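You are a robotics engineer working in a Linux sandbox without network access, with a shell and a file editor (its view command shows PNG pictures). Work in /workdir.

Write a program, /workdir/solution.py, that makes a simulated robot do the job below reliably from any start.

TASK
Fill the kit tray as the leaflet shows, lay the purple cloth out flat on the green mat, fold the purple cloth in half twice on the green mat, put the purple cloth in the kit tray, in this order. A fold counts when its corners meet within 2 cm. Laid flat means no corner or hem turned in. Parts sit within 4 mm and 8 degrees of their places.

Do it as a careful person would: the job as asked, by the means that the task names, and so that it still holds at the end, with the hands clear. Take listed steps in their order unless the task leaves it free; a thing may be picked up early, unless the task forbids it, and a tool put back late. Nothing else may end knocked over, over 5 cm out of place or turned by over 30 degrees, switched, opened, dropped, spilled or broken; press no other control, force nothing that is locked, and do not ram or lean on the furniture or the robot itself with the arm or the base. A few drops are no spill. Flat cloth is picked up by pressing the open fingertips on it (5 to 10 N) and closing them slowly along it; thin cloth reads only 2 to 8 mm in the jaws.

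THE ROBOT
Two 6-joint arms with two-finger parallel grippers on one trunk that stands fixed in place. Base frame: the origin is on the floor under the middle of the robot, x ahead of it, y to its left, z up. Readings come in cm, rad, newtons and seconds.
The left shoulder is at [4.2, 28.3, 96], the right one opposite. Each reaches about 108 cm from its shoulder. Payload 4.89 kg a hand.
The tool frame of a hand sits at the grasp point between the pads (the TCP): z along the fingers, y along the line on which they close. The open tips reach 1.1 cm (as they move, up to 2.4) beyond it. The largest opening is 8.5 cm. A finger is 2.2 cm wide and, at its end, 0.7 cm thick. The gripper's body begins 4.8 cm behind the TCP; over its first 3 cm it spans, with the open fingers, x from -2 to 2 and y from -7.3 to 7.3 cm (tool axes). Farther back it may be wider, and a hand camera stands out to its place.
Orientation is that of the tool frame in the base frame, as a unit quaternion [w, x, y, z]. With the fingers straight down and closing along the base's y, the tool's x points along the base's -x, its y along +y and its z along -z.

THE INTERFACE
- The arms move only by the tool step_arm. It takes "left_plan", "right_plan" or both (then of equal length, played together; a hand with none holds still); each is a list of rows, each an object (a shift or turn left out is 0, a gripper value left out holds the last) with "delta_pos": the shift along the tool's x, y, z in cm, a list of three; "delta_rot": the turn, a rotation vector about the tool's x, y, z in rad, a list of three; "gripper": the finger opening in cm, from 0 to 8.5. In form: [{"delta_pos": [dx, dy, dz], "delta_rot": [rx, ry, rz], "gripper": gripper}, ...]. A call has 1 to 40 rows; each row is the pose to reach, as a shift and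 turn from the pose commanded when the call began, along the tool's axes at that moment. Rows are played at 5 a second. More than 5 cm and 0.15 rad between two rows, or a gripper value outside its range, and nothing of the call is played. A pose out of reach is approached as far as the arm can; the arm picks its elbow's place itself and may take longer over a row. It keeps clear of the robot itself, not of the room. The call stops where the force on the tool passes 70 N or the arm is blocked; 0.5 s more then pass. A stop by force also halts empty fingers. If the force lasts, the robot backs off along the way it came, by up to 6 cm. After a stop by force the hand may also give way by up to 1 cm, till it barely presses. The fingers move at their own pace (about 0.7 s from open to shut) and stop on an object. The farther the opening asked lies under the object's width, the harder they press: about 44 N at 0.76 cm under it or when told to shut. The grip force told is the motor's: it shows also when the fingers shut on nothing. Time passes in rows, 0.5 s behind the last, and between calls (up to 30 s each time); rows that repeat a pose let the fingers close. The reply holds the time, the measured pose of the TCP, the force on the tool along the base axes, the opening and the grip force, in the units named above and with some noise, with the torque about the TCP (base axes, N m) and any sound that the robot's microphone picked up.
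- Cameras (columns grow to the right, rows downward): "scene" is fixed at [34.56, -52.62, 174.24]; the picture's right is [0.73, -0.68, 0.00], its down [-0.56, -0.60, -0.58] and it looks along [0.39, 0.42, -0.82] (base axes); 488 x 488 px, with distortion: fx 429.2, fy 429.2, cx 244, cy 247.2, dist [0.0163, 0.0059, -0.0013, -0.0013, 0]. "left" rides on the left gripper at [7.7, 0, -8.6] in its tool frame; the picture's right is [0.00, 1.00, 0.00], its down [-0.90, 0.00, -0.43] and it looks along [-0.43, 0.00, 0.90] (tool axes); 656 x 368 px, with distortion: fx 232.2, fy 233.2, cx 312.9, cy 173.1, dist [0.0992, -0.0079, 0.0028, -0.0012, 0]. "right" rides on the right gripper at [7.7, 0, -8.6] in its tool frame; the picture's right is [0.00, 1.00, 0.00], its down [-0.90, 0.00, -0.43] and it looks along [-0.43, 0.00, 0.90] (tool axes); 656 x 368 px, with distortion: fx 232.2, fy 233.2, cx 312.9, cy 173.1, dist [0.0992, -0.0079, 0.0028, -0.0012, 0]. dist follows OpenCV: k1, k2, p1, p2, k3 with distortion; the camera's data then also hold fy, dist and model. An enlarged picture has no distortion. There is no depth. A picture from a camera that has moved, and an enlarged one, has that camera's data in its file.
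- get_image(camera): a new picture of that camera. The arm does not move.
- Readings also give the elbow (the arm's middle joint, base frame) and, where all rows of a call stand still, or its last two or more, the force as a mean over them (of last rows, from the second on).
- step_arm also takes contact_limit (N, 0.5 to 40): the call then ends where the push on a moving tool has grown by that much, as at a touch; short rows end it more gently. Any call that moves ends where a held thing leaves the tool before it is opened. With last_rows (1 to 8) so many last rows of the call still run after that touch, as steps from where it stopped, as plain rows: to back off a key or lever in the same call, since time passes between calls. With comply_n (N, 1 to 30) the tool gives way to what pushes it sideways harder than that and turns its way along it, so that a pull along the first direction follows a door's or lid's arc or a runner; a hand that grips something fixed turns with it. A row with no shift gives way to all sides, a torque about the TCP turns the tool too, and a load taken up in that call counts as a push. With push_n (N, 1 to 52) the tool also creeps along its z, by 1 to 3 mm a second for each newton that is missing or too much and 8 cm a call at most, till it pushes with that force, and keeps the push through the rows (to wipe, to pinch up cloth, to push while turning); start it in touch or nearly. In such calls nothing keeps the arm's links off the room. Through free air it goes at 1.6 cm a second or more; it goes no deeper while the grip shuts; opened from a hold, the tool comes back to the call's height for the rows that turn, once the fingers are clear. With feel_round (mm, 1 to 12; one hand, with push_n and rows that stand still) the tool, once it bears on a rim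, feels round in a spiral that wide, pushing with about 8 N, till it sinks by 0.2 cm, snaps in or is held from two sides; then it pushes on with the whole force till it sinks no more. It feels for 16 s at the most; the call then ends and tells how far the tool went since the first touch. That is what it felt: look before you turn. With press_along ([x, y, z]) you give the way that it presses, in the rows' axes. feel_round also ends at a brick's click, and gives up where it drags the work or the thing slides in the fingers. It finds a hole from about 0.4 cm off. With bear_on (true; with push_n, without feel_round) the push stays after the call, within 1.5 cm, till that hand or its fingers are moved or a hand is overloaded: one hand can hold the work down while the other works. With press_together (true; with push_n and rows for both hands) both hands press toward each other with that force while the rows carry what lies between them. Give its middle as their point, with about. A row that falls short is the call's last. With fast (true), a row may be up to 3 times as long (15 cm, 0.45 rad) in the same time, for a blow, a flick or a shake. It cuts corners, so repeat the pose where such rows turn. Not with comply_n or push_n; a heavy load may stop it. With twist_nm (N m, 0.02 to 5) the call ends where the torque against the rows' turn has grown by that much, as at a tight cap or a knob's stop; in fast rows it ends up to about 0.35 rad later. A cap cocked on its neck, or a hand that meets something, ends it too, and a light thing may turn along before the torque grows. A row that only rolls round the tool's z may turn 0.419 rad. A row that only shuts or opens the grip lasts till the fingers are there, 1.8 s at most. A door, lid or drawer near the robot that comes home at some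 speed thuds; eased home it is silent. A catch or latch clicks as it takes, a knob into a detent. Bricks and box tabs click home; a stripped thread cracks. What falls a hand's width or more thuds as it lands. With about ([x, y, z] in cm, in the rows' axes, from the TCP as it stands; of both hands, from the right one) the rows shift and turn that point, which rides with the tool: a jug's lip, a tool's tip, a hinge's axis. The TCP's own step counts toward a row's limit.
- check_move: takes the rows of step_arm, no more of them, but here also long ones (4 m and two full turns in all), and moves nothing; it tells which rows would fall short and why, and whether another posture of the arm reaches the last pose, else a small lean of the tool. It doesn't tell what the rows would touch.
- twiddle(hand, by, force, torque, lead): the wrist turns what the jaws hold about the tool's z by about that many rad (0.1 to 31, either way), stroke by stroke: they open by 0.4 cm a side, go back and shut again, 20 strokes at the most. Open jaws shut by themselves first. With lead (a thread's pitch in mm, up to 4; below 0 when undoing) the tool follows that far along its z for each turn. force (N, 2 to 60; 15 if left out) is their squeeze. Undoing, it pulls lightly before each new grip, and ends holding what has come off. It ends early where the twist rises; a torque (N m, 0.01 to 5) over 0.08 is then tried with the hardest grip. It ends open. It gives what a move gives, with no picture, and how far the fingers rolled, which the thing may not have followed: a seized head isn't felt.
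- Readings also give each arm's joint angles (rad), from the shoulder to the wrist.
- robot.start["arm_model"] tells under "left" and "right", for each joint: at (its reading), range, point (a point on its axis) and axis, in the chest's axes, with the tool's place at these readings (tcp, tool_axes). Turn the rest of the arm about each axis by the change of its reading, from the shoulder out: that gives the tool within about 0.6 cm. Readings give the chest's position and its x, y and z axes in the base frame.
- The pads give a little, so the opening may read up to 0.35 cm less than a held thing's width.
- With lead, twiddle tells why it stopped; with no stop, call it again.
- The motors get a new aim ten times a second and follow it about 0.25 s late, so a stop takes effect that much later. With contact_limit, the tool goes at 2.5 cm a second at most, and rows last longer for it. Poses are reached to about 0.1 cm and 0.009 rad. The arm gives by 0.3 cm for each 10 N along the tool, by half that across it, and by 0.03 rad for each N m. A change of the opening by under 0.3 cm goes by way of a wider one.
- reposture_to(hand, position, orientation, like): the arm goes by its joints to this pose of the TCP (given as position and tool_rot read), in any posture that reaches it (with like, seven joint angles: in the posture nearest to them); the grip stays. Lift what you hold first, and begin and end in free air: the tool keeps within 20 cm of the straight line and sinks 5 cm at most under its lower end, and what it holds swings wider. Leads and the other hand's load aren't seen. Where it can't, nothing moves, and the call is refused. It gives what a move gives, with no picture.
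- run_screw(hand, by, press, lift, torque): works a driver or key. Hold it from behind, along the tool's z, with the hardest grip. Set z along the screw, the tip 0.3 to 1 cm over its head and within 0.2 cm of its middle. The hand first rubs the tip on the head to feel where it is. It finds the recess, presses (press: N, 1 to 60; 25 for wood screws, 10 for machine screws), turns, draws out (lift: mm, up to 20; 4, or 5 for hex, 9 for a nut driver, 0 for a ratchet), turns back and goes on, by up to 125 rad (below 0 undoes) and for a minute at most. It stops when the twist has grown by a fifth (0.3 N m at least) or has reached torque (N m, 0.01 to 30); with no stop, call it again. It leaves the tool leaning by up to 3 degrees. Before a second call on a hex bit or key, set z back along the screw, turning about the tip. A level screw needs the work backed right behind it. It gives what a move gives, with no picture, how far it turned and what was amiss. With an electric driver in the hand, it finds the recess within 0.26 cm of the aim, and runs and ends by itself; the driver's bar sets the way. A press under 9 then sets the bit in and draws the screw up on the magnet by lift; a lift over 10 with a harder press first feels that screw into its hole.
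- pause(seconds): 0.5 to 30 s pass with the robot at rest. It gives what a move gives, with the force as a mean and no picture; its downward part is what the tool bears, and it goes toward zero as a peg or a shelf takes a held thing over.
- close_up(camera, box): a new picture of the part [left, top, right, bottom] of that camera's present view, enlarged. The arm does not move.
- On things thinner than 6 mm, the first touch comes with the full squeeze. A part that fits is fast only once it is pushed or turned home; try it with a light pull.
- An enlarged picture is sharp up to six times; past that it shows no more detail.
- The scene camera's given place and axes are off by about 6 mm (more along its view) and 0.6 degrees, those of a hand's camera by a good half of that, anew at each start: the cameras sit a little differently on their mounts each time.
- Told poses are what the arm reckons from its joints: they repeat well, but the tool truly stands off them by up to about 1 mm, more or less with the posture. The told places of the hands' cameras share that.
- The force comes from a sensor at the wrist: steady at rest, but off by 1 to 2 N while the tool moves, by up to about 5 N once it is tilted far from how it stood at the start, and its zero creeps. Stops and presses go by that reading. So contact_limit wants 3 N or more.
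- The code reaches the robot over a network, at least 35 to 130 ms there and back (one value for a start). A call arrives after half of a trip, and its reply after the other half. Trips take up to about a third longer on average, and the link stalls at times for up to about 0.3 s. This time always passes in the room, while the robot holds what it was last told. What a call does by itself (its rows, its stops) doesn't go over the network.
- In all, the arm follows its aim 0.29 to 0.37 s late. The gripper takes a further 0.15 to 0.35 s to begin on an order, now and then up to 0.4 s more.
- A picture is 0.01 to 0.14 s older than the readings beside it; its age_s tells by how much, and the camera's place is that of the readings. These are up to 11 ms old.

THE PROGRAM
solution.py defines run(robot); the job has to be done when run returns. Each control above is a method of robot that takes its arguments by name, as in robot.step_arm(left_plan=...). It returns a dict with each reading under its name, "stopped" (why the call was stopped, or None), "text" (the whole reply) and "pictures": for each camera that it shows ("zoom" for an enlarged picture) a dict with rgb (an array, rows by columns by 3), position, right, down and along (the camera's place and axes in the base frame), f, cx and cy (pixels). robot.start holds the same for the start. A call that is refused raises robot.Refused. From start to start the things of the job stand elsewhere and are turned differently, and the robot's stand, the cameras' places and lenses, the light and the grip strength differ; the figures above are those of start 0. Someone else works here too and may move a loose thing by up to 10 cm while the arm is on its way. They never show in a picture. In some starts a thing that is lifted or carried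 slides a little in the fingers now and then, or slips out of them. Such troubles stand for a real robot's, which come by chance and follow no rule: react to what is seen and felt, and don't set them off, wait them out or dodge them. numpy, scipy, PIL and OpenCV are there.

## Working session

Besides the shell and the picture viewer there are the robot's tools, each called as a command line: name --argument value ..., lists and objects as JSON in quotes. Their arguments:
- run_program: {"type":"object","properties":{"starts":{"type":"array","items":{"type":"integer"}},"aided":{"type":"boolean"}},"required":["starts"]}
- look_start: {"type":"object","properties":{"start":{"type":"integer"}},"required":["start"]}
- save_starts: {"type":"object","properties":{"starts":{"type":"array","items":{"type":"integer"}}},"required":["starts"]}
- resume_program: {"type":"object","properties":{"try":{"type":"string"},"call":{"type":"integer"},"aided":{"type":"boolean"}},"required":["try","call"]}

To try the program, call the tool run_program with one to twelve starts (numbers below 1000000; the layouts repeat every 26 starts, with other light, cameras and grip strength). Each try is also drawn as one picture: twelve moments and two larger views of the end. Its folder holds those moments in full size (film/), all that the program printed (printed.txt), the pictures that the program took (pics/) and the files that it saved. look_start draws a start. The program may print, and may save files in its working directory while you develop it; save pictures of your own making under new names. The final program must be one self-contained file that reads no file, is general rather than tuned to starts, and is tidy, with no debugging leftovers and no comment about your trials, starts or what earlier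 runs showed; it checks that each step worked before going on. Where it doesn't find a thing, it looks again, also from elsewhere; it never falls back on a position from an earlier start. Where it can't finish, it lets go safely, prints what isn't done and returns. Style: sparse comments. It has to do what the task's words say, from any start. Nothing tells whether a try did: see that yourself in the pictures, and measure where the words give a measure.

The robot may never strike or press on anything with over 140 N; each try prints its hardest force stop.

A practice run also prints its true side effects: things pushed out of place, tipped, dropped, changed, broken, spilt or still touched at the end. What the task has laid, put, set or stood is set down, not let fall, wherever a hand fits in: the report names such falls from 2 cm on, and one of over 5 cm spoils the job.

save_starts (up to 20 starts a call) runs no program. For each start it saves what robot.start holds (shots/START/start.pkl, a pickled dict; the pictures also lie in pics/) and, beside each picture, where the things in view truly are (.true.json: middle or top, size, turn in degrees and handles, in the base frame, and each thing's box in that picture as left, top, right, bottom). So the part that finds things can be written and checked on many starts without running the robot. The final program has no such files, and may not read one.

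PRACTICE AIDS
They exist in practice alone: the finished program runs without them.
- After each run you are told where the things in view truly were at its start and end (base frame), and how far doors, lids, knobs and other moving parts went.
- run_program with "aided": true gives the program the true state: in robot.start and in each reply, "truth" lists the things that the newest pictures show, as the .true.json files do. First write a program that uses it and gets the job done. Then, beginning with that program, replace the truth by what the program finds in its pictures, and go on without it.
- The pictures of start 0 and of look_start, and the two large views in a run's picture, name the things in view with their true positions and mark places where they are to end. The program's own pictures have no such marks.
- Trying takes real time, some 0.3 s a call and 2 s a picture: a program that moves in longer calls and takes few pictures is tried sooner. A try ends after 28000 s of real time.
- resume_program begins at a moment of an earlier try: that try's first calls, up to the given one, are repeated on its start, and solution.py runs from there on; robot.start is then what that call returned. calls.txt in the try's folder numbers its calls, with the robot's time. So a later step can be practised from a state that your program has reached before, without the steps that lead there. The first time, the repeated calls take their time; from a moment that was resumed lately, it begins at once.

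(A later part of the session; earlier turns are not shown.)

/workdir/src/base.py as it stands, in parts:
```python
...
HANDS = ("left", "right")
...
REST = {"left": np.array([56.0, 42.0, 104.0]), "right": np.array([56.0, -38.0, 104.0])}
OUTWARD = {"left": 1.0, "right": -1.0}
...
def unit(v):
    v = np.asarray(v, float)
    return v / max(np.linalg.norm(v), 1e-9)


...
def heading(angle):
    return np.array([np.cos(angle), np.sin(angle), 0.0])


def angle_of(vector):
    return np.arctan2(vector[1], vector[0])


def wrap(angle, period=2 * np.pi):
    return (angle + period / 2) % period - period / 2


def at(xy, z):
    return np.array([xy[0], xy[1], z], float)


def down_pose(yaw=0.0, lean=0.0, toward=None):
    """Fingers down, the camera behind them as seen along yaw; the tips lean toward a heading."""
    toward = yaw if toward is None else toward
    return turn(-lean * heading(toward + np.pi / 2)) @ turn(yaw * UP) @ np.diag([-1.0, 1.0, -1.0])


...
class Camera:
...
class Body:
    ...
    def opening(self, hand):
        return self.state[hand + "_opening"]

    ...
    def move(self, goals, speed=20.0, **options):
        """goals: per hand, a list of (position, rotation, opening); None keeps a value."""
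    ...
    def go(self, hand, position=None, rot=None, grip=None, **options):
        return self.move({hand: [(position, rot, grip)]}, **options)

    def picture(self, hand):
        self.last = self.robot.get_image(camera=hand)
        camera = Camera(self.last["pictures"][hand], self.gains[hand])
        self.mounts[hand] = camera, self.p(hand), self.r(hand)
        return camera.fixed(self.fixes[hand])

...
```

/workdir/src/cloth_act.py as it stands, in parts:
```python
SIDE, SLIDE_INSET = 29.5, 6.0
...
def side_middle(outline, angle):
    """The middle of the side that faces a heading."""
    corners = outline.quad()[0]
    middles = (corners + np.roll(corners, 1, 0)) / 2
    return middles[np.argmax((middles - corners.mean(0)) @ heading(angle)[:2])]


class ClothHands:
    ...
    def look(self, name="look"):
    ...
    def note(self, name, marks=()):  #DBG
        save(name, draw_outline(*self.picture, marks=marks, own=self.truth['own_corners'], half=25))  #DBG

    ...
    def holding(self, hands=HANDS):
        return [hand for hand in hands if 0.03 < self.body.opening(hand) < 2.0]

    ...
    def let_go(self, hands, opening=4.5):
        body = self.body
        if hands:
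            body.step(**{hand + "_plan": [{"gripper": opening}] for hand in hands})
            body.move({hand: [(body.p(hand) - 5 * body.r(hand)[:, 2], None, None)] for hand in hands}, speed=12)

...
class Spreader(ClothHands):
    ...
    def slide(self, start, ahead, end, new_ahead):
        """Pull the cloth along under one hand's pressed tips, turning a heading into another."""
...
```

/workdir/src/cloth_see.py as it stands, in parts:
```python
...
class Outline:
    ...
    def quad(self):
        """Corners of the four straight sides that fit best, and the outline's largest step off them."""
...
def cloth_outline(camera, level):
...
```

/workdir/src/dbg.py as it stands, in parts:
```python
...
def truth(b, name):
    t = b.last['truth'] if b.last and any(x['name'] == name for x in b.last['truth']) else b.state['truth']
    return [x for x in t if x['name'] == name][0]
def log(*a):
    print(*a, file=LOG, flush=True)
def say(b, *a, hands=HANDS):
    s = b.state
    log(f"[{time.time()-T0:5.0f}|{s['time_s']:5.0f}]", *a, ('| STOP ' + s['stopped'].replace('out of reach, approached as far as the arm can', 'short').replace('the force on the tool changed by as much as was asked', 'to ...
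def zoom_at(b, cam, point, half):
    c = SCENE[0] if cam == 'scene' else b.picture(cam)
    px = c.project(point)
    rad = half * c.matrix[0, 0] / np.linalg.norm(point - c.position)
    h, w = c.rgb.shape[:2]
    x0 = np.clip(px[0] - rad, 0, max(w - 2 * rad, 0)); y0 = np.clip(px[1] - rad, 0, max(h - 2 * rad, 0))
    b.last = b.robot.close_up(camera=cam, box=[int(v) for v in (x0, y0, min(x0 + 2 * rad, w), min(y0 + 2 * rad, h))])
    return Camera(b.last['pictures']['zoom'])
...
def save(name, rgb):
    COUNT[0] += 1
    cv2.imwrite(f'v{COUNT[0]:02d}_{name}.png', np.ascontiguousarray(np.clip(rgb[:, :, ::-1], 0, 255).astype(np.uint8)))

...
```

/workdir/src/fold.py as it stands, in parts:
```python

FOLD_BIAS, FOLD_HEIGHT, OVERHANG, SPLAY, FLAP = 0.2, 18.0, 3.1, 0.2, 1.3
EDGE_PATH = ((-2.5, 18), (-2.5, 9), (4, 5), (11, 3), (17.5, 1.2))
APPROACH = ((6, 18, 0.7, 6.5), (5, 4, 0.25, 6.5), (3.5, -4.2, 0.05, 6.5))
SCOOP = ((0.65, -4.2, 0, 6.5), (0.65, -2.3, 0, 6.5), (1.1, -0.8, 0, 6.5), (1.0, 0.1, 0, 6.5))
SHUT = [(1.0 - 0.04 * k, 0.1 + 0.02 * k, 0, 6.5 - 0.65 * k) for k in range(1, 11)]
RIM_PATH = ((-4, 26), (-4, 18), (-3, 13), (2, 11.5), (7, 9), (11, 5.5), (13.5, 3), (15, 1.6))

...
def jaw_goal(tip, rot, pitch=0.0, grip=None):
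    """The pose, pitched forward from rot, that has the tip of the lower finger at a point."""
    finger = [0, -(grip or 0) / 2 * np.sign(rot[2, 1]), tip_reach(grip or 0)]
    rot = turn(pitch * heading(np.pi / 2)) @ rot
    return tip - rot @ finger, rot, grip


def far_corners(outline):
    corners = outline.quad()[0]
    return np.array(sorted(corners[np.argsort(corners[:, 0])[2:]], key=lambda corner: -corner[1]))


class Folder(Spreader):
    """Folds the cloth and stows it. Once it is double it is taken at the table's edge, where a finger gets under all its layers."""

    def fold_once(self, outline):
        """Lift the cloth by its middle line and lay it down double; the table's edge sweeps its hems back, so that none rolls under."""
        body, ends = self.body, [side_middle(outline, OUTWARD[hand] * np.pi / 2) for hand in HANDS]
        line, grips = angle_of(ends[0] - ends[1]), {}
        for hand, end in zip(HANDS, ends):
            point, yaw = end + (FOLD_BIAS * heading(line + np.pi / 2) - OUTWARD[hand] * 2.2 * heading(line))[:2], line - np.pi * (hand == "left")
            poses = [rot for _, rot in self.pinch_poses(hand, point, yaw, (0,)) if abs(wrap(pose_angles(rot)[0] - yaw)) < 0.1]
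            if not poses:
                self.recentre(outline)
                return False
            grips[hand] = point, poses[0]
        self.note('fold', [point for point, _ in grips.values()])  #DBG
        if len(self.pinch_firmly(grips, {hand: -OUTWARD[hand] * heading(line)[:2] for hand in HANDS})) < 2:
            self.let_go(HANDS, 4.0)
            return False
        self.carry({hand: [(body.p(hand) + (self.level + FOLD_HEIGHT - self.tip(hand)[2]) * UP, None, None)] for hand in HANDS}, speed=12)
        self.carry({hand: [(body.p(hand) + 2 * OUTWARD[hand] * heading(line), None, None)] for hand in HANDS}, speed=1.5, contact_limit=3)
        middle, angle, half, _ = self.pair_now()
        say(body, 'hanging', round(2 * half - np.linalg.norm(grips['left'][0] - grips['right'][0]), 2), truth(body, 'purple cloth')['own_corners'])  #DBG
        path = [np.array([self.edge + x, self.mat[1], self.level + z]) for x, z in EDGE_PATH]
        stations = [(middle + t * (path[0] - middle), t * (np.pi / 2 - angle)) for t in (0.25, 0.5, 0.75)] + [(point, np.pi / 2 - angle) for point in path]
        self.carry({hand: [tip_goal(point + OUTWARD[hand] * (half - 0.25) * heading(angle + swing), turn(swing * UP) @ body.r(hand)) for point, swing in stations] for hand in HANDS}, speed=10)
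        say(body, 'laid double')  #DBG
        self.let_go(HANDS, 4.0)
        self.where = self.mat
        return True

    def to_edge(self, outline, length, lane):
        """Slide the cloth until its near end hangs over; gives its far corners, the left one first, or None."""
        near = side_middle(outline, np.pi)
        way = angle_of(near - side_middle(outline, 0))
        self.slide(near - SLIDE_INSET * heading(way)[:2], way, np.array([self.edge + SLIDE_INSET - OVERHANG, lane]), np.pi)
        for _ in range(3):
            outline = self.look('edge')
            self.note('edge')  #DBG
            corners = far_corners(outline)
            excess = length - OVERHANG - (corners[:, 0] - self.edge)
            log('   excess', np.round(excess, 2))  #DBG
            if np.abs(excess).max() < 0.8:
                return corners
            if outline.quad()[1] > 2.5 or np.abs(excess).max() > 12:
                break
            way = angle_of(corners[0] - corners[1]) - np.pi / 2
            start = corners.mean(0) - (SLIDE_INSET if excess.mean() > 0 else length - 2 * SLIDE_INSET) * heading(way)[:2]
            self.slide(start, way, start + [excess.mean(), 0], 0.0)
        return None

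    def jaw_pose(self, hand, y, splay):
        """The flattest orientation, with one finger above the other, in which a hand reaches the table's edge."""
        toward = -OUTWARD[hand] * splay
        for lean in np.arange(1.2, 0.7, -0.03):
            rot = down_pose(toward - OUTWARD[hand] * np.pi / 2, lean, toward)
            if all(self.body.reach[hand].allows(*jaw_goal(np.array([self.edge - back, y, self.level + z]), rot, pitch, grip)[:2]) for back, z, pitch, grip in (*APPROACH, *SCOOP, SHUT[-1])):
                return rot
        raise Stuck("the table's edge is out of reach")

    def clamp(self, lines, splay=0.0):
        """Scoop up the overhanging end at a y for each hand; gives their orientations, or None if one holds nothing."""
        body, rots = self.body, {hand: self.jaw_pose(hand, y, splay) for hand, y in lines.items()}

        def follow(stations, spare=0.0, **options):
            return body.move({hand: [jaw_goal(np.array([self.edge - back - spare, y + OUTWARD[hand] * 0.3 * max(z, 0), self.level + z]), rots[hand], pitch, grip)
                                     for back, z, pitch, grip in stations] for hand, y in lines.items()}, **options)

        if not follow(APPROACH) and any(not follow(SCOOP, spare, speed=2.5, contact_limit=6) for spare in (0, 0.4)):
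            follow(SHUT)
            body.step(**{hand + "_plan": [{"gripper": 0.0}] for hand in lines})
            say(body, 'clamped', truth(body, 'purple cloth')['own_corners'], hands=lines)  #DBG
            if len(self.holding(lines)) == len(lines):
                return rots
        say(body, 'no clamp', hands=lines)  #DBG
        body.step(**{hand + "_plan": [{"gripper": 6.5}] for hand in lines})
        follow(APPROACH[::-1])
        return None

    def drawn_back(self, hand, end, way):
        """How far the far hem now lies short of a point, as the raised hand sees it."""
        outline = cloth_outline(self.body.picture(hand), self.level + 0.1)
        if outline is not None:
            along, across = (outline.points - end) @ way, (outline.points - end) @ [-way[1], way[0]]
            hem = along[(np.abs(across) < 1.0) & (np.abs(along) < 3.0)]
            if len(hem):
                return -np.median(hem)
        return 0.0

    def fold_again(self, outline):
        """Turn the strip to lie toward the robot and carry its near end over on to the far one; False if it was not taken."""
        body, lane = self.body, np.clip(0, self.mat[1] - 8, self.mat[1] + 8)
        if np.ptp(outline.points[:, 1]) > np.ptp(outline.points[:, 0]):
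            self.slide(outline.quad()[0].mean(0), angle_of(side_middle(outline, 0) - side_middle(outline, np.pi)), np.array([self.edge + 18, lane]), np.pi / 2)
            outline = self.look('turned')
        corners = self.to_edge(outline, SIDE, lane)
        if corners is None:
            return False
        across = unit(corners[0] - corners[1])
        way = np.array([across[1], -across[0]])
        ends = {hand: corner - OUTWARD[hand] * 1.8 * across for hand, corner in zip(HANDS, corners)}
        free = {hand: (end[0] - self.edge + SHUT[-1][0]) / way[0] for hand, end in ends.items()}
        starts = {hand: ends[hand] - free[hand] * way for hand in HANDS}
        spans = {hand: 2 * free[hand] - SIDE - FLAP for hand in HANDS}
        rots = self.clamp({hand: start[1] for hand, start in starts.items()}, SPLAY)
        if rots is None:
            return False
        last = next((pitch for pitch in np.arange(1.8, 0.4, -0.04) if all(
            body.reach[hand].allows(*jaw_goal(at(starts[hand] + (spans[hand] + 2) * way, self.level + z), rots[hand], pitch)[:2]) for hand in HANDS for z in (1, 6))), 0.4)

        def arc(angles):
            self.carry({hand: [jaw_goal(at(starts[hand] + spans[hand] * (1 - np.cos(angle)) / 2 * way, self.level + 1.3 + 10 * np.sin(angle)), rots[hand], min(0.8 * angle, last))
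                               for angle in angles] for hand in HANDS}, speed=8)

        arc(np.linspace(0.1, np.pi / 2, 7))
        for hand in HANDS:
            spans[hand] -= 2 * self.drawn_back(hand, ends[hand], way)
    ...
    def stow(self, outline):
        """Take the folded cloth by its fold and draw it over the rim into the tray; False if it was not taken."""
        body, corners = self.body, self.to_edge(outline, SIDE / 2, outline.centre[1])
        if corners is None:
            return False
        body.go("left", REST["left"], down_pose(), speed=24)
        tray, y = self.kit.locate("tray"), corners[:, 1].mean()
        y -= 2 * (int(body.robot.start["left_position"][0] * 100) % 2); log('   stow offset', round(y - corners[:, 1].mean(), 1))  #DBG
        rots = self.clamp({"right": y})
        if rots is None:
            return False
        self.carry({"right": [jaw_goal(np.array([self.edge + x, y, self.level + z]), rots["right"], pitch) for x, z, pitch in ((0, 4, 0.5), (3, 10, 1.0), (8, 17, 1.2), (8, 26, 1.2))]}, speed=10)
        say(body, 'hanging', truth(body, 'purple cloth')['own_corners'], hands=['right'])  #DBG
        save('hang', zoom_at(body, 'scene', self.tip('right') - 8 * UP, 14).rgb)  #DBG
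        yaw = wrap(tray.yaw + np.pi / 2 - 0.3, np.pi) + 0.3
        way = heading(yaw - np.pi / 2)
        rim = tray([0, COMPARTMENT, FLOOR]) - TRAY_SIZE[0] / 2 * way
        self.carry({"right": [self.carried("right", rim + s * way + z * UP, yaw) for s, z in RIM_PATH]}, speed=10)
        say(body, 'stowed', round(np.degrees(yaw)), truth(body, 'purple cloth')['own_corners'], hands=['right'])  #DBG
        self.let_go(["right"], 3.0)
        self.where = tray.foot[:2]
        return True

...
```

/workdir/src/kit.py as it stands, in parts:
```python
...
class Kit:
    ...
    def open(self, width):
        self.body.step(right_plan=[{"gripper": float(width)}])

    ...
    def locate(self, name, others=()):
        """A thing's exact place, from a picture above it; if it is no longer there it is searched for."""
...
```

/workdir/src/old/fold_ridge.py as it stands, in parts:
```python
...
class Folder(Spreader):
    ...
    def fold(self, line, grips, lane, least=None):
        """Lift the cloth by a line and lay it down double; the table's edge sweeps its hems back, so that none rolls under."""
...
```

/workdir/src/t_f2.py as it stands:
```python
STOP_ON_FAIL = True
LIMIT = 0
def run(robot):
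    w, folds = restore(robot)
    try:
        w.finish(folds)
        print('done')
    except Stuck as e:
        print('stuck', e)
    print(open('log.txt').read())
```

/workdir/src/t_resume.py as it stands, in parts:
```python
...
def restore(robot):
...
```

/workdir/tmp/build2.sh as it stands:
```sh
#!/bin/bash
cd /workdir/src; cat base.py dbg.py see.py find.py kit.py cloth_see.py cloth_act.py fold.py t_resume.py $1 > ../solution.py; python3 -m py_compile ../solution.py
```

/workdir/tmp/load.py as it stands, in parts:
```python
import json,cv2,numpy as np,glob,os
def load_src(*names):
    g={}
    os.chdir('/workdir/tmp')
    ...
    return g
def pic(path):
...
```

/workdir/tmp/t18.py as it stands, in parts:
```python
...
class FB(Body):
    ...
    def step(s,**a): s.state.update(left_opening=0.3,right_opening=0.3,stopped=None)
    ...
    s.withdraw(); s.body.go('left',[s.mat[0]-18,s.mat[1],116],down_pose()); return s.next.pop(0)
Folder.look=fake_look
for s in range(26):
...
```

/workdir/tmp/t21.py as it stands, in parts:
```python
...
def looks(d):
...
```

```bash
cd /workdir; cat tmp/points.txt; cat > tmp/t29.py <<'E'
import sys; sys.path.insert(0,'/workdir/tmp')
from t21 import *
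for d in sorted(glob.glob('runs/%s_start*'%sys.argv[1]),key=lambda d:int(d.split('start')[1])):
    L=looks(d)
    for a,b in zip(L,L[1:]):
        if a.act=='FOLD2':
            o=cloth_outline(Camera(pic(a.file)),74.3); q=o.quad()[0]; i=np.argsort(q[:,0]); far=q[i[2:]]; far=far[np.argsort(-far[:,1])]; near=q[i[:2]]; near=near[np.argsort(-near[:,1])]
            ac=unit(far[0]-far[1]); way=np.array([ac[1],-ac[0]]); mid=unit(far.mean(0)-near.mean(0))
            o2=cloth_outline(Camera(pic(b.file)),74.3)
            print(d.split('_')[-1],a.t,'normal-midline (cm at the edge) %.2f'%(27*wrap(angle_of(way)-angle_of(mid))),'widths',np.round([np.linalg.norm(near[0]-near[1]),np.linalg.norm(far[0]-far[1])],2),'far x',np.round(far[:,0],2),'off after %.2f'%o2.quad()[1])
E
python3 tmp/t29.py 058; python3 tmp/t21.py 058
```

```text
[('042_start23', 274, 1), ('042_start23', 258, 0)]
start27 473 normal-midline (cm at the edge) -0.59 widths [15.12 15.02] far x [88.12 87.8 ] off after 0.65
start28 920 normal-midline (cm at the edge) -0.60 widths [14.81 14.71] far x [88.11 87.9 ] off after 0.84
start29 916 normal-midline (cm at the edge) 1.50 widths [15.   14.79] far x [88.04 88.94] off after 0.76
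start30 456 normal-midline (cm at the edge) -0.11 widths [14.86 14.84] far x [88.27 88.22] off after 0.18
start30 839 normal-midline (cm at the edge) -0.49 widths [14.73 14.7 ] far x [88.32 87.83] off after 0.74
start32 491 normal-midline (cm at the edge) -0.54 widths [14.62 14.71] far x [87.7  87.34] off after 0.99
start32 791 normal-midline (cm at the edge) -0.92 widths [14.81 14.57] far x [87.61 87.15] off after 0.72
start32 1174 normal-midline (cm at the edge) -0.24 widths [14.76 14.55] far x [87.56 87.44] off after 0.43
start35 711 normal-midline (cm at the edge) -0.21 widths [14.64 14.66] far x [93.02 92.7 ] off after 0.33
start37 558 normal-midline (cm at the edge) -0.88 widths [14.78 14.64] far x [87.94 87.41] off after 1.06
start39 873 normal-midline (cm at the edge) 0.11 widths [14.75 14.6 ] far x [87.97 87.92] off after 0.38
start41 546 normal-midline (cm at the edge) -0.60 widths [14.6  14.84] far x [87.78 87.29] off after 0.20
start42 542 normal-midline (cm at the edge) 0.36 widths [14.91 14.74] far x [88.49 88.68] off after 0.36
start44 709 normal-midline (cm at the edge) -0.18 widths [15.08 15.05] far x [88.12 87.79] off after 0.77
start47 837 normal-midline (cm at the edge) 0.31 widths [14.68 14.43] far x [88.13 88.17] off after 0.42
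27 407 854  .         .         .         .         FOLD
28 602 747  .         .         1.0/0.5   2.5/0.0   NEAR s[-14   0]
 618 726  hang      hang      1.9/0.0   2.2/0.0   s[10  0]
 633 839  .         .         2.1/0.0   3.2/0.0   IRON IRON 
 669 836  .         .         2.2/0.0   2.2/0.0   -W
 712 819  0.5/0.9   0.9/-0.1  2.6/0.0   4.0/0.0   NEAR s[-7  0]
 726 742  hang      hang      2.1/0.0   .         s[10  0]
 741 856  .         .         2.4/0.0   .         IRON 
 756 852  .         .         2.3/0.0   .         +W
28 823 802  .         .         .         3.2/0.0   NEAR s[-10   1]
 838 742  hang      hang      0.1/0.8   .         s[ 9 -0]
 852 848  .         .         0.3/0.8   .         FOLD
29 671 801  7.9/0.0   11.8/2.2  9.6/1.1   11.8/0.2  NEAR s[-13  -2]
 690 739  hang      hang      11.8/0.0  8.1/0.3   s[10 -1]
 708 825  .         2.2/2.2   2.8/0.0   .         IRON IRON 
 735 830  4.3/0.0   3.7/2.0   2.3/0.0   3.5/0.0   -W
 776 828  4.0/0.0   2.1/0.0   5.4/0.1   4.1/2.1   NEAR s[-6 -0]
 793 738  hang      hang      9.9/0.2   11.5/2.1  s[10 -0]
 812 851  .         .         1.1/0.0   2.0/2.0   IRON 
 838 853  .         .         13.9/0.0  13.5/1.9  FOLD
30 385 847  1.3/0.0   .         0.9/0.0   1.0/0.0   FOLD
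30 729 725  1.3/0.7   2.0/0.0   3.8/0.0   1.3/0.1   NEAR s[-7 -0]
30 761 840  .         .         2.3/1.1   1.7/1.2   FOLD
30 1110 851  .         .         .         2.4/0.0   NEAR s[-9  1]
 1125 734  hang      hang      .         2.0/0.0   s[ 9 -1]
 1140 852  .         .         .         2.4/0.0   IRON 
 1162 854  .         .         .         2.6/0.0   -W
32 407 853  .         .         .         .         FOLD
32 670 794  1.7/0.0   .         .         1.4/1.0   NEAR s[-7  0]
32 700 853  .         .         .         1.1/1.0   IRON 
 720 854  .         .         .         .         FOLD
32 919 731  .         .         8.4/0.0   .         -W
32 1001 832  .         .         2.0/0.0   .         IRON IRON 
 1033 835  .         .         1.7/0.0   .         +W
32 1104 846  .         .         .         .         FOLD
35 546 745  hang      hang      1.0/0.0   1.0/0.0   s[10  0]
 571 863  .         hang      1.1/0.0   1.1/0.0   s[6 0]
 595 868  .         .         1.0/0.0   1.2/0.0   IRON 
 616 867  .         .         1.2/0.0   1.0/0.0   s[ 2 -0]
 641 865  .         .         1.1/0.0   1.0/0.0   FOLD
37 476 845  .         .         .         1.0/0.6   IRON 
 491 845  .         .         .         0.9/0.6   FOLD
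37 851 757  1.0/0.7   .         1.4/0.0   1.4/1.3   NEAR s[-10  -3]
 866 736  hang      hang      .         0.4/1.1   s[9 0]
 880 836  .         .         .         0.6/0.8   IRON IRON 
 912 848  .         .         0.4/1.0   .         -W
 944 749  3.4/0.4   .         .         .         NEAR s[-8 -1]
37 974 854  .         .         .         .         IRON 
 990 818  .         .         1.0/0.5   .         NEAR s[-13  -4]
 1005 748  hang      hang      0.6/1.0   .         s[ 9 -0]
 1020 859  .         .         .         .         FOLD
39 639 728  .         1.8/0.2   2.4/1.4   1.9/0.1   NEAR s[-7 -1]
39 668 816  .         .         2.5/0.7   1.2/0.0   NEAR s[-9  0]
 682 756  hang      hang      1.2/1.8   .         s[ 9 -0]
 697 820  .         .         2.7/0.7   1.3/0.0   IRON IRON 
 727 831  .         .         2.6/0.6   0.9/0.0   +W
39 801 842  0.6/1.1   .         1.9/0.0   .         FOLD
41 443 791  .         .         .         4.7/0.0   NEAR s[-11   1]
 459 757  hang      hang      .         .         s[ 9 -0]
 474 858  .         .         .         .         FOLD
42 469 857  .         0.7/0.9   0.9/0.5   1.0/0.0   FOLD
44 483 785  1.2/0.0   .         .         .         NEAR s[-12  -1]
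 499 732  hang      hang      0.5/0.9   .         s[ 9 -0]
 514 856  .         .         1.5/0.0   .         IRON 
 530 852  .         .         1.3/0.0   .         IRON 
 550 855  .         .         1.1/0.0   .         -W
 595 743  2.0/-0.1  .         1.4/0.0   4.1/0.0   NEAR s[-8  1]
44 624 863  .         .         1.4/0.0   .         IRON 
 640 864  .         .         .         .         FOLD
47 453 787  0.7/0.8   1.0/1.2   5.4/0.0   1.7/0.3   NEAR s[-11  -3]
 470 732  hang      hang      5.0/0.0   .         s[11  1]
 486 813  .         1.0/1.2   7.1/0.0   2.1/0.2   NEAR s[-11  -2]
 502 734  hang      hang      5.1/0.0   .         s[11  1]
 518 818  .         1.1/1.2   7.4/0.0   1.9/0.2   IRON IRON 
 554 815  .         1.1/1.2   7.6/0.0   1.7/0.0   -W
 600 721  1.0/1.5   2.1/0.6   5.9/0.0   3.4/0.1   NEAR s[-8  0]
47 631 801  0.9/0.8   2.2/1.9   3.6/1.4   2.3/0.1   NEAR s[-11  -2]
 647 743  hang      hang      4.2/0.0   .         s[10  1]
 665 827  0.8/0.8   2.2/1.9   6.3/1.5   .         +n
 709 819  .         .         0.3/1.3   2.2/1.4   NEAR s[-12   3]
 726 754  hang      hang      0.3/1.3   2.7/1.3   s[10  1]
 741 854  .         .         0.3/1.4   2.9/1.3   IRON 
 763 854  .         .         0.1/1.4   1.5/1.7   FOLD
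```

```bash
cd /workdir; cat > src/t_scoop.py <<'E'
POINTS = eval(open('/workdir/tmp/points.txt').read())
def run(robot):
    w, folds = restore(robot)
    body = w.body
    outline = w.look()
    lane = np.clip(0, w.mat[1] - 8, w.mat[1] + 8)
    w.slide(outline.quad()[0].mean(0), angle_of(side_middle(outline, 0) - side_middle(outline, np.pi)), np.array([w.edge + 18, lane]), np.pi / 2)
    corners = w.to_edge(w.look('turned'), SIDE, lane)
    body.go("left", REST["left"], down_pose(), speed=24)
    y = corners[1][1] + 1.8
    rot = w.jaw_pose('right', y, 0.2)
    def follow(stations, **options):
        return body.move({'right': [jaw_goal(np.array([w.edge - back, y, w.level + z]), rot, pitch, grip) for back, z, pitch, grip in stations]}, **options)
    def show(name):
        c = np.array(truth(body, 'purple cloth')['own_corners']); c = c[np.argsort(c[:, 0])[:2]]
        say(body, name, np.round(c - [w.edge, y, w.level], 1).tolist(), hands=['right'])
    follow(((6, 18, 0.7, 7.5), (5, 4, 0.25, 7.5), (3.5, -5.0, 0.05, 7.5)))
    save('under', body.picture('right').rgb)
    for name, path in (('new', ((-1.8, -5.2, 0, 7.5), (-1.8, -4.2, 0, 7.5), (-0.8, -3.35, 0, 7.5), (0.55, -3.25, 0, 7.5), (0.65, -2.3, 0, 7.5), (1.1, -0.8, 0, 7.5), (1.0, 0.1, 0, 7.5))),
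                       ('old', SCOOP),
                       ('new2', ((-1.0, -4.8, 0, 7.5), (-1.0, -3.4, 0, 7.5), (0.6, -3.25, 0, 7.5), (1.1, -2.2, 0, 7.5), (1.4, -0.8, 0, 7.5), (1.0, 0.1, 0, 7.5)))):
        show('before ' + name)
        for station in path:
            if follow([station], speed=2.5, contact_limit=6):
                show('STOPPED')
                break
            show(str(station[:2]))
        save(name, zoom_at(body, 'scene', np.array([w.edge, y, w.level]), 8).rgb)
        follow(((4.5, 0.1, 0, 7.5), (4.5, -5, 0, 7.5)), speed=8)
    follow(APPROACH[::-1])
    print(open('log.txt').read())
E
tmp/build2.sh t_scoop.py
```

```text
(no output)
```

resume_program --try "042_start23" --call 274 --aided true

```text
start 23: the program ran to its end; ended at 554 s after 54 calls; force stops 0; side effects: none; picture: runs/059_start23/film.png
truly, at the start (base frame, cm): kit tray middle [86.1, -3.1, 75.9], turned 150.0 degrees; foam block middle [78.4, -29.2, 76.1], turned -171.0 degrees; blue spray bottle middle [69.4, -47.8, 78.8], turned 34.0 degrees; green refill bottle middle [83.3, -53.3, 78.1], turned 23.0 degrees; yellow swab tube middle [101.0, -41.7, 77.6], turned 137.0 degrees; red lens brush middle [95.4, -33.9, 77.9], turned -68.0 degrees; purple cloth middle [80.2, 43.7, 76.1], its own corners [[70.9, 47.3, 74.1], [78.3, 43.6, 74.1], [77.0, 39.4, 77.4], [87.1, 55.4, 74.1]], 27% lying open; green mat top [81.5, 16.5, 74.2], turned -90.0 degrees; kit tray top [87.6, -0.5, 74.5], turned 150.0 degrees
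truly, at the end (base frame, cm): kit tray middle [80.5, -39.6, 75.7], turned 150.0 degrees; foam block middle [75.0, -49.0, 76.5], turned 149.0 degrees; blue spray bottle middle [81.4, -52.9, 80.8], turned 8.0 degrees; green refill bottle middle [76.8, -50.1, 80.1], turned 1.0 degrees; yellow swab tube middle [72.3, -47.4, 79.6], turned 108.0 degrees; red lens brush middle [68.2, -45.0, 79.9], turned -105.0 degrees; purple cloth middle [73.0, 8.2, 74.2], its own corners [[87.8, 1.1, 74.5], [59.1, 1.3, 72.3], [59.4, 1.6, 71.7], [87.6, 1.1, 74.4]], 49% lying open; green mat top [81.5, 16.5, 74.2], turned -90.0 degrees; kit tray top [82.0, -37.0, 74.3], turned 150.0 degrees
 28.92, 14.65, 28.73] flaws [0.61, 0.17, 0.1, 0.25] 
   excess [-0.64 -0.48]
[  106|  519] before new [[-2.0, -1.7, -2.0], [-1.7, -1.3, -2.5]]  | r p[58.1, 2.9, 73.1] F[-1.1, -1.2, 0.6] o7.53 g0.0
[  109|  522] (-1.8, -5.2) [[-2.0, -1.7, -2.0], [-1.7, -1.3, -2.5]]  | r p[63.0, 3.0, 73.0] F[-1.3, -0.7, 0.2] o7.53 g0.0
[  112|  523] (-1.8, -4.2) [[-2.0, -1.7, -2.0], [-1.7, -1.3, -2.5]]  | r p[62.9, 2.9, 74.0] F[-0.7, -0.5, 0.1] o7.53 g0.0
[  117|  525] (-0.8, -3.35) [[-2.3, -1.7, -1.7], [-2.2, -1.3, -2.0]]  | r p[62.0, 2.9, 74.8] F[-0.7, -0.8, -0.2] o7.53 g0.2
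[  123|  526] (0.55, -3.25) [[-2.0, -1.7, -2.0], [-1.8, -1.3, -2.5]]  | r p[60.6, 3.0, 74.9] F[-0.7, -0.5, 0.2] o7.53 g0.0
[  127|  527] (0.65, -2.3) [[-2.3, -1.7, -1.3], [-1.8, -1.4, -1.7]]  | r p[60.5, 2.9, 75.9] F[-0.8, -0.9, 0.3] o7.53 g0.0
[  134|  528] (1.1, -0.8) [[-2.7, -1.6, 0.4], [-2.3, -1.3, -0.2]]  | r p[60.0, 2.9, 77.4] F[-0.6, -0.7, -0.3] o7.53 g0.1
[  139|  530] (1.0, 0.1) [[-2.7, -1.6, 1.4], [-2.3, -1.3, 0.8]]  | r p[60.2, 3.0, 78.3] F[-0.8, -0.8, 0.4] o7.53 g0.1
[  149|  532] before old [[-2.0, -1.6, -2.0], [-1.7, -1.3, -2.5]]  | r p[56.6, 2.9, 73.1] F[-0.9, -0.3, 0.5] o7.53 g0.0
[  153|  534] (0.65, -4.2) [[-2.0, -1.6, -2.0], [-1.7, -1.3, -2.5]]  | r p[60.0, 2.8, 73.7] F[-1.3, -0.5, 0.1] o6.51 g0.1
[  158|  535] (0.65, -2.3) [[-2.3, -1.7, -1.3], [-1.6, -1.3, -1.7]]  | r p[60.0, 2.8, 75.5] F[-1.0, -0.7, 0.0] o6.51 g0.0
[  165|  537] (1.1, -0.8) [[-2.7, -1.6, 0.5], [-2.1, -1.4, -0.2]]  | r p[59.6, 2.8, 77.0] F[-0.9, -0.5, 0.0] o6.51 g0.1
[  170|  538] (1.0, 0.1) [[-2.6, -1.5, 1.6], [-2.2, -1.4, 0.8]]  | r p[59.7, 2.9, 78.0] F[-0.9, -0.6, 0.2] o6.51 g0.1
[  179|  540] before new2 [[-2.0, -1.6, -2.0], [-1.6, -1.3, -2.5]]  | r p[56.6, 2.9, 73.2] F[-1.2, -0.6, 0.4] o7.53 g0.1
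[  183|  543] (-1.0, -4.8) [[-2.0, -1.6, -2.0], [-1.6, -1.3, -2.5]]  | r p[62.1, 3.0, 73.4] F[-1.2, -0.3, 0.5] o7.53 g0.0
[  186|  544] (-1.0, -3.4) [[-2.2, -1.7, -1.7], [-1.7, -1.4, -2.2]]  | r p[62.1, 2.9, 74.7] F[-1.0, -0.3, 0.2] o7.53 g0.1
[  192|  546] (0.6, -3.25) [[-2.0, -1.6, -1.9], [-1.7, -1.3, -2.5]]  | r p[60.6, 3.0, 75.0] F[-0.8, -0.7, 0.0] o7.53 g0.1
[  196|  547] (1.1, -2.2) [[-2.5, -1.7, -1.1], [-2.2, -1.4, -1.7]]  | r p[60.0, 2.8, 76.0] F[-0.8, -0.8, -0.1] o7.53 g0.1
[  203|  548] (1.4, -0.8) [[-2.8, -1.6, 0.3], [-2.5, -1.3, -0.2]]  | r p[59.8, 3.0, 77.4] F[-1.1, -0.8, 0.0] o7.53 g0.2
[  209|  549] (1.0, 0.1) [[-2.7, -1.5, 1.3], [-2.4, -1.2, 0.8]]  | r p[60.1, 2.9, 78.3] F[-1.2, -0.8, -0.1] o7.53 g0.0
```

```bash
cd /workdir; python3 - <<'E'
def sub(path, old, new):
    s=open(path).read(); assert s.count(old)>=1, (path, old[:60]); open(path,'w').write(s.replace(old,new,1))
def between(path, a, b, new):
    s=open(path).read(); i=s.index(a); j=s.index(b,i); open(path,'w').write(s[:i]+new+s[j:])
F='src/fold.py'
between(F,'FOLD_BIAS,','RIM_PATH','''FOLD_BIAS, FOLD_HEIGHT, OVERHANG, SPLAY, FLAP, JAWS = 0.2, 18.0, 3.0, 0.2, 1.7, 7.5
EDGE_PATH = ((-2.5, 18), (-2.5, 9), (4, 5), (11, 3), (17.5, 1.2))
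# The lower fingertip's way: how far before the table's edge, how high, the tool's pitch and the opening.
APPROACH = ((6, 18, 0.7, JAWS), (5, 4, 0.25, JAWS), (3.5, -5.0, 0.05, JAWS))
SCOOP = [(back, z, 0, JAWS) for back, z in ((-1.6, -5.0), (-1.6, -4.2), (-0.7, -3.45), (0.55, -3.25), (1.1, -2.2), (1.5, -0.8), (1.3, 0.1))]
SHUT = [(1.3 - 0.07 * k, 0.1 + 0.02 * k, 0, JAWS * (1 - k / 10)) for k in range(1, 11)]
''')
sub(F,'''def far_corners(outline):
    corners = outline.quad()[0]
    return np.array(sorted(corners[np.argsort(corners[:, 0])[2:]], key=lambda corner: -corner[1]))
''','''def far_corners(outline):
    """The two far corners, the left one first."""
    corners = outline.quad()[0]
    return np.array(sorted(corners[np.argsort(corners[:, 0])[2:]], key=lambda corner: -corner[1]))


def far_heading(outline):
    return angle_of(side_middle(outline, 0) - side_middle(outline, np.pi))
''')
between(F,'    def to_edge(','    def jaw_pose(','''    def to_edge(self, outline, length, lane):
        """Slide the cloth until its near end hangs over; gives its outline then, or None."""
        way = far_heading(outline) + np.pi
        self.slide(side_middle(outline, np.pi) - SLIDE_INSET * heading(way)[:2], way, np.array([self.edge + SLIDE_INSET - OVERHANG, lane]), np.pi)
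        for _ in range(3):
            outline = self.look('edge')
            self.note('edge')  #DBG
            corners = far_corners(outline)
            excess = length - OVERHANG - (corners[:, 0] - self.edge)
            log('   excess', np.round(excess, 2))  #DBG
            if np.abs(excess).max() < 0.8:
                return outline
            if outline.quad()[1] > 2.5 or np.abs(excess).max() > 12:
                break
            way = far_heading(outline)
            start = corners.mean(0) - (SLIDE_INSET if excess.mean() > 0 else length - 2 * SLIDE_INSET) * heading(way)[:2]
            self.slide(start, way, start + [excess.mean(), 0], 0.0)
        return None

''')
between(F,'        if not follow(APPROACH) and any(','    def drawn_back(','''        for spare, approach in ((0, APPROACH), (0.4, APPROACH[-1:])):
            if not follow(approach) and not follow(SCOOP, spare, speed=2.5, contact_limit=6):
                follow(SHUT)
                body.step(**{hand + "_plan": [{"gripper": 0.0}] for hand in lines})
                say(body, 'clamped', truth(body, 'purple cloth')['own_corners'], hands=lines)  #DBG
                if len(self.holding(lines)) == len(lines):
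                    return rots
                follow(SHUT[::-1])
                break
            say(body, 'no scoop', hands=lines)  #DBG
        say(body, 'no clamp', hands=lines)  #DBG
        follow(APPROACH[::-1])
        return None

''')
sub(F,'angle_of(side_middle(outline, 0) - side_middle(outline, np.pi)), np.array([self.edge + 18, lane])','far_heading(outline), np.array([self.edge + 18, lane])')
between(F,'        corners = self.to_edge(outline, SIDE, lane)','        free = {hand','''        outline = self.to_edge(outline, SIDE, lane)
        if outline is None:
            return False
        way, across = heading(far_heading(outline))[:2], heading(far_heading(outline) + np.pi / 2)[:2]
        ends = {hand: corner - OUTWARD[hand] * 1.8 * across for hand, corner in zip(HANDS, far_corners(outline))}
''')
sub(F,'(spans[hand] + 2) * way, self.level + z), rots[hand], pitch)[:2])','(spans[hand] + 5) * way, self.level + z), rots[hand], pitch)[:2])')
sub(F,'''        self.let_go(HANDS, 4.0)
        return True

    def stow''','''        body.move({hand: [jaw_goal(at(starts[hand] + (spans[hand] + ahead) * way, self.level + z), rots[hand], last, grip) for ahead, z, grip in BRUSH] for hand in HANDS}, speed=4)
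        say(body, 'brushed', truth(body, 'purple cloth')['own_corners'], hands=[])  #DBG
        return True

    def stow''')
sub(F,'RIM_PATH =','''BRUSH = ((0, 1.4, 0.8), (0, 1.5, 1.6), (0, 1.6, 2.4), (0, 1.7, 3.0), (0, 1.7, 3.0), (0.8, 2.3, 3.0), (2.6, 1.7, 3.0), (3.5, 2.2, 3.0), (3.5, 4, 3.0))
RIM_PATH =''')
sub(F,'''        body, corners = self.body, self.to_edge(outline, SIDE / 2, outline.centre[1])
        if corners is None:''','''        body, outline = self.body, self.to_edge(outline, SIDE / 2, outline.centre[1])
        if outline is None:''')
between(F,'        tray, y = self.kit.locate("tray"), corners','        rots = self.clamp({"right": y})','''        tray, y = self.kit.locate("tray"), outline.centre[1] - 1.0
''')
E
sed -i 's/^    print(open(.log.txt.).read())/    print("".join(l[:230] + "\\n" for l in open("log.txt").read().splitlines()[-14:]))/' src/t_f2.py
tmp/build2.sh t_f2.py; sed -i 's/^Folder.look=fake_look/Folder.look=fake_look\n_jp=Folder.jaw_pose\ndef jp(s,*a):\n    r=_jp(s,*a); s.body.bad.append(round(float(np.arccos(-r[2,2])),2)); return r\nFolder.jaw_pose=jp/' tmp/t18.py; python3 tmp/t18.py | cut -c1-80,175-300 | sort -k2,3 -u
```

```text
3 [81.5  1.5] [(True, (11.4), (13.3)), (True, (3.2), (15.1)), (True, (28.3), (3.
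4 [81.5  6.5] [(True, (11.4), (13.5)), (True, (3.2), (11.7)), (True, (28.7), (3.
1 [81.5 -3.5] [(True, (11.4), (14.8)), (True, (3.2), (20.0)), (True, (25.3), (3.
0 [81.5 11.5] [(True, (11.4), (14.4)), (True, (3.2), (10.3)), (True, (28.1), (8.
21 [81.5 16.5] [(True, (11.4), (17.3)), (True, (3.2), (15.4)), (True, (23.3), (3
8 [86.5 -3.5] [(True, (11.4), (14.9)), (True, (3.2), (19.0)), (True, (26.8), (3.
12 [86.5 11.5] [(True, (12.4), (12.8)), (True, (3.2), (11.0)), (True, (29.0), (3
24 [86.5 16.5] [(True, (15.9), (13.1)), (True, (3.2), (12.7)), (True, (24.3), (8
```

resume_program --try "042_start23" --call 274 --aided true

```text
start 23: the program ran to its end; ended at 606 s after 69 calls; force stops 0; side effects: none; picture: runs/060_start23/film.png
truly, at the start (base frame, cm): kit tray middle [86.1, -3.1, 75.9], turned 150.0 degrees; foam block middle [78.4, -29.2, 76.1], turned -171.0 degrees; blue spray bottle middle [69.4, -47.8, 78.8], turned 34.0 degrees; green refill bottle middle [83.3, -53.3, 78.1], turned 23.0 degrees; yellow swab tube middle [101.0, -41.7, 77.6], turned 137.0 degrees; red lens brush middle [95.4, -33.9, 77.9], turned -68.0 degrees; purple cloth middle [80.2, 43.7, 76.1], its own corners [[70.9, 47.3, 74.1], [78.3, 43.6, 74.1], [77.0, 39.4, 77.4], [87.1, 55.4, 74.1]], 27% lying open; green mat top [81.5, 16.5, 74.2], turned -90.0 degrees; kit tray top [87.6, -0.5, 74.5], turned 150.0 degrees
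truly, at the end (base frame, cm): kit tray middle [80.5, -39.6, 75.7], turned 150.0 degrees; foam block middle [75.0, -49.0, 76.5], turned 149.0 degrees; blue spray bottle middle [81.4, -52.9, 80.8], turned 8.0 degrees; green refill bottle middle [76.8, -50.1, 80.1], turned 1.0 degrees; yellow swab tube middle [72.4, -47.4, 79.6], turned 108.0 degrees; red lens brush middle [68.2, -45.0, 79.9], turned -105.0 degrees; purple cloth middle [82.5, -36.5, 74.8], its own corners [[72.6, -39.2, 74.6], [73.1, -38.9, 74.5], [73.6, -39.6, 74.5], [72.8, -39.0, 74.8]], 26% lying open; green mat top [81.5, 16.5, 74.2], turned -90.0 degrees; kit tray top [82.0, -37.0, 74.3], turned 150.0 degrees
done
[  199|  535] laid over [[87.8, 1.2, 74.5], [84.4, 1.5, 77.5], [84.3, 1.7, 77.6], [87.6, 1.0, 74.4]]  | l p[84.4, 14.4, 77.8] F[0.2, -0.1, 1.0] o0.23 g43.7 | r p[84.3, 2.6, 77.8] F[0.5, 0.0, 0.3] o0.23 g44.0
[  215|  539] brushed [[87.8, 1.1, 74.5], [87.8, 1.4, 75.3], [87.7, 1.7, 75.5], [87.5, 1.0, 74.4]] 
[  225|  548] look [[87.8, 1.1, 74.5], [87.8, 1.4, 75.3], [87.7, 1.7, 75.5], [87.5, 1.0, 74.4]] 0.27 75.8 area 223 off 0.19 sides [15.05, 14.73, 14.97, 14.9] flaws [0.19, 0.16, 0.1, 0.19] 
[  259|  559] slid [-16.   0.] 0  | l p[64.3, 8.8, 75.7] F[3.2, 0.3, 7.9] o8.11 g2.8
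[  273|  566] edge [[72.3, 1.1, 74.5], [72.4, 1.4, 75.3], [72.2, 1.8, 75.5], [72.1, 1.0, 74.4]] 0.26 75.5 area 214 off 0.36 sides [14.99, 14.64, 14.99, 14.02] flaws [0.34, 0.08, 0.16, 0.06] 
   excess [-0.02  0.15]
   scan tray at [81.06, -39.47, 73.98] yaw 151.3 tilt 0.0 score 0.89 | err [0.56, 0.13, -0.02] true tilt 0 yaw err 1.3
[  279|  570] locate tray at [80.57, -39.63, 73.98] yaw 149.9 tilt 0.0 support 0.91 | err [0.07, -0.03, -0.02] true tilt 0 yaw err -0.1 
[  325|  585] clamped [[72.3, 1.1, 74.5], [72.4, 1.4, 75.3], [72.3, 1.8, 75.5], [72.1, 1.0, 74.4]]  | r p[58.2, 7.6, 75.3] F[-1.2, -0.3, 0.3] o0.43 g32.1
[  366|  590] hanging [[67.7, 2.2, 87.5], [70.3, 1.6, 88.1], [70.6, 1.5, 88.4], [67.5, 1.9, 88.1]]  | r p[69.1, 7.6, 102.5] F[0.9, 0.3, -0.5] o0.39 g31.2
[  432|  598] stowed 60 [[72.6, -39.2, 74.6], [73.1, -38.9, 74.5], [73.6, -39.6, 74.5], [72.7, -38.9, 74.8]]  | r p[85.8, -39.2, 78.3] F[0.2, 0.3, 1.4] o0.43 g31.6
   scan tray at [81.06, -39.47, 73.98] yaw 151.3 tilt 0.0 score 0.80 | err [0.56, 0.13, -0.02] true tilt 0 yaw err 1.3
[  457|  605] locate tray at [80.52, -39.6, 73.98] yaw 149.9 tilt 0.0 support 0.89 | err [0.02, 0.0, -0.02] true tilt 0 yaw err -0.1 
[  459|  605] in tray [[72.6, -39.2, 74.6], [73.1, -38.9, 74.5], [73.6, -39.6, 74.5], [72.8, -39.0, 74.8]] 0.26 76.0 area 231 off 0.29 sides [14.81, 15.43, 15.11, 15.43] flaws [0.07, 0.22, 0.29, 0.1]
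```

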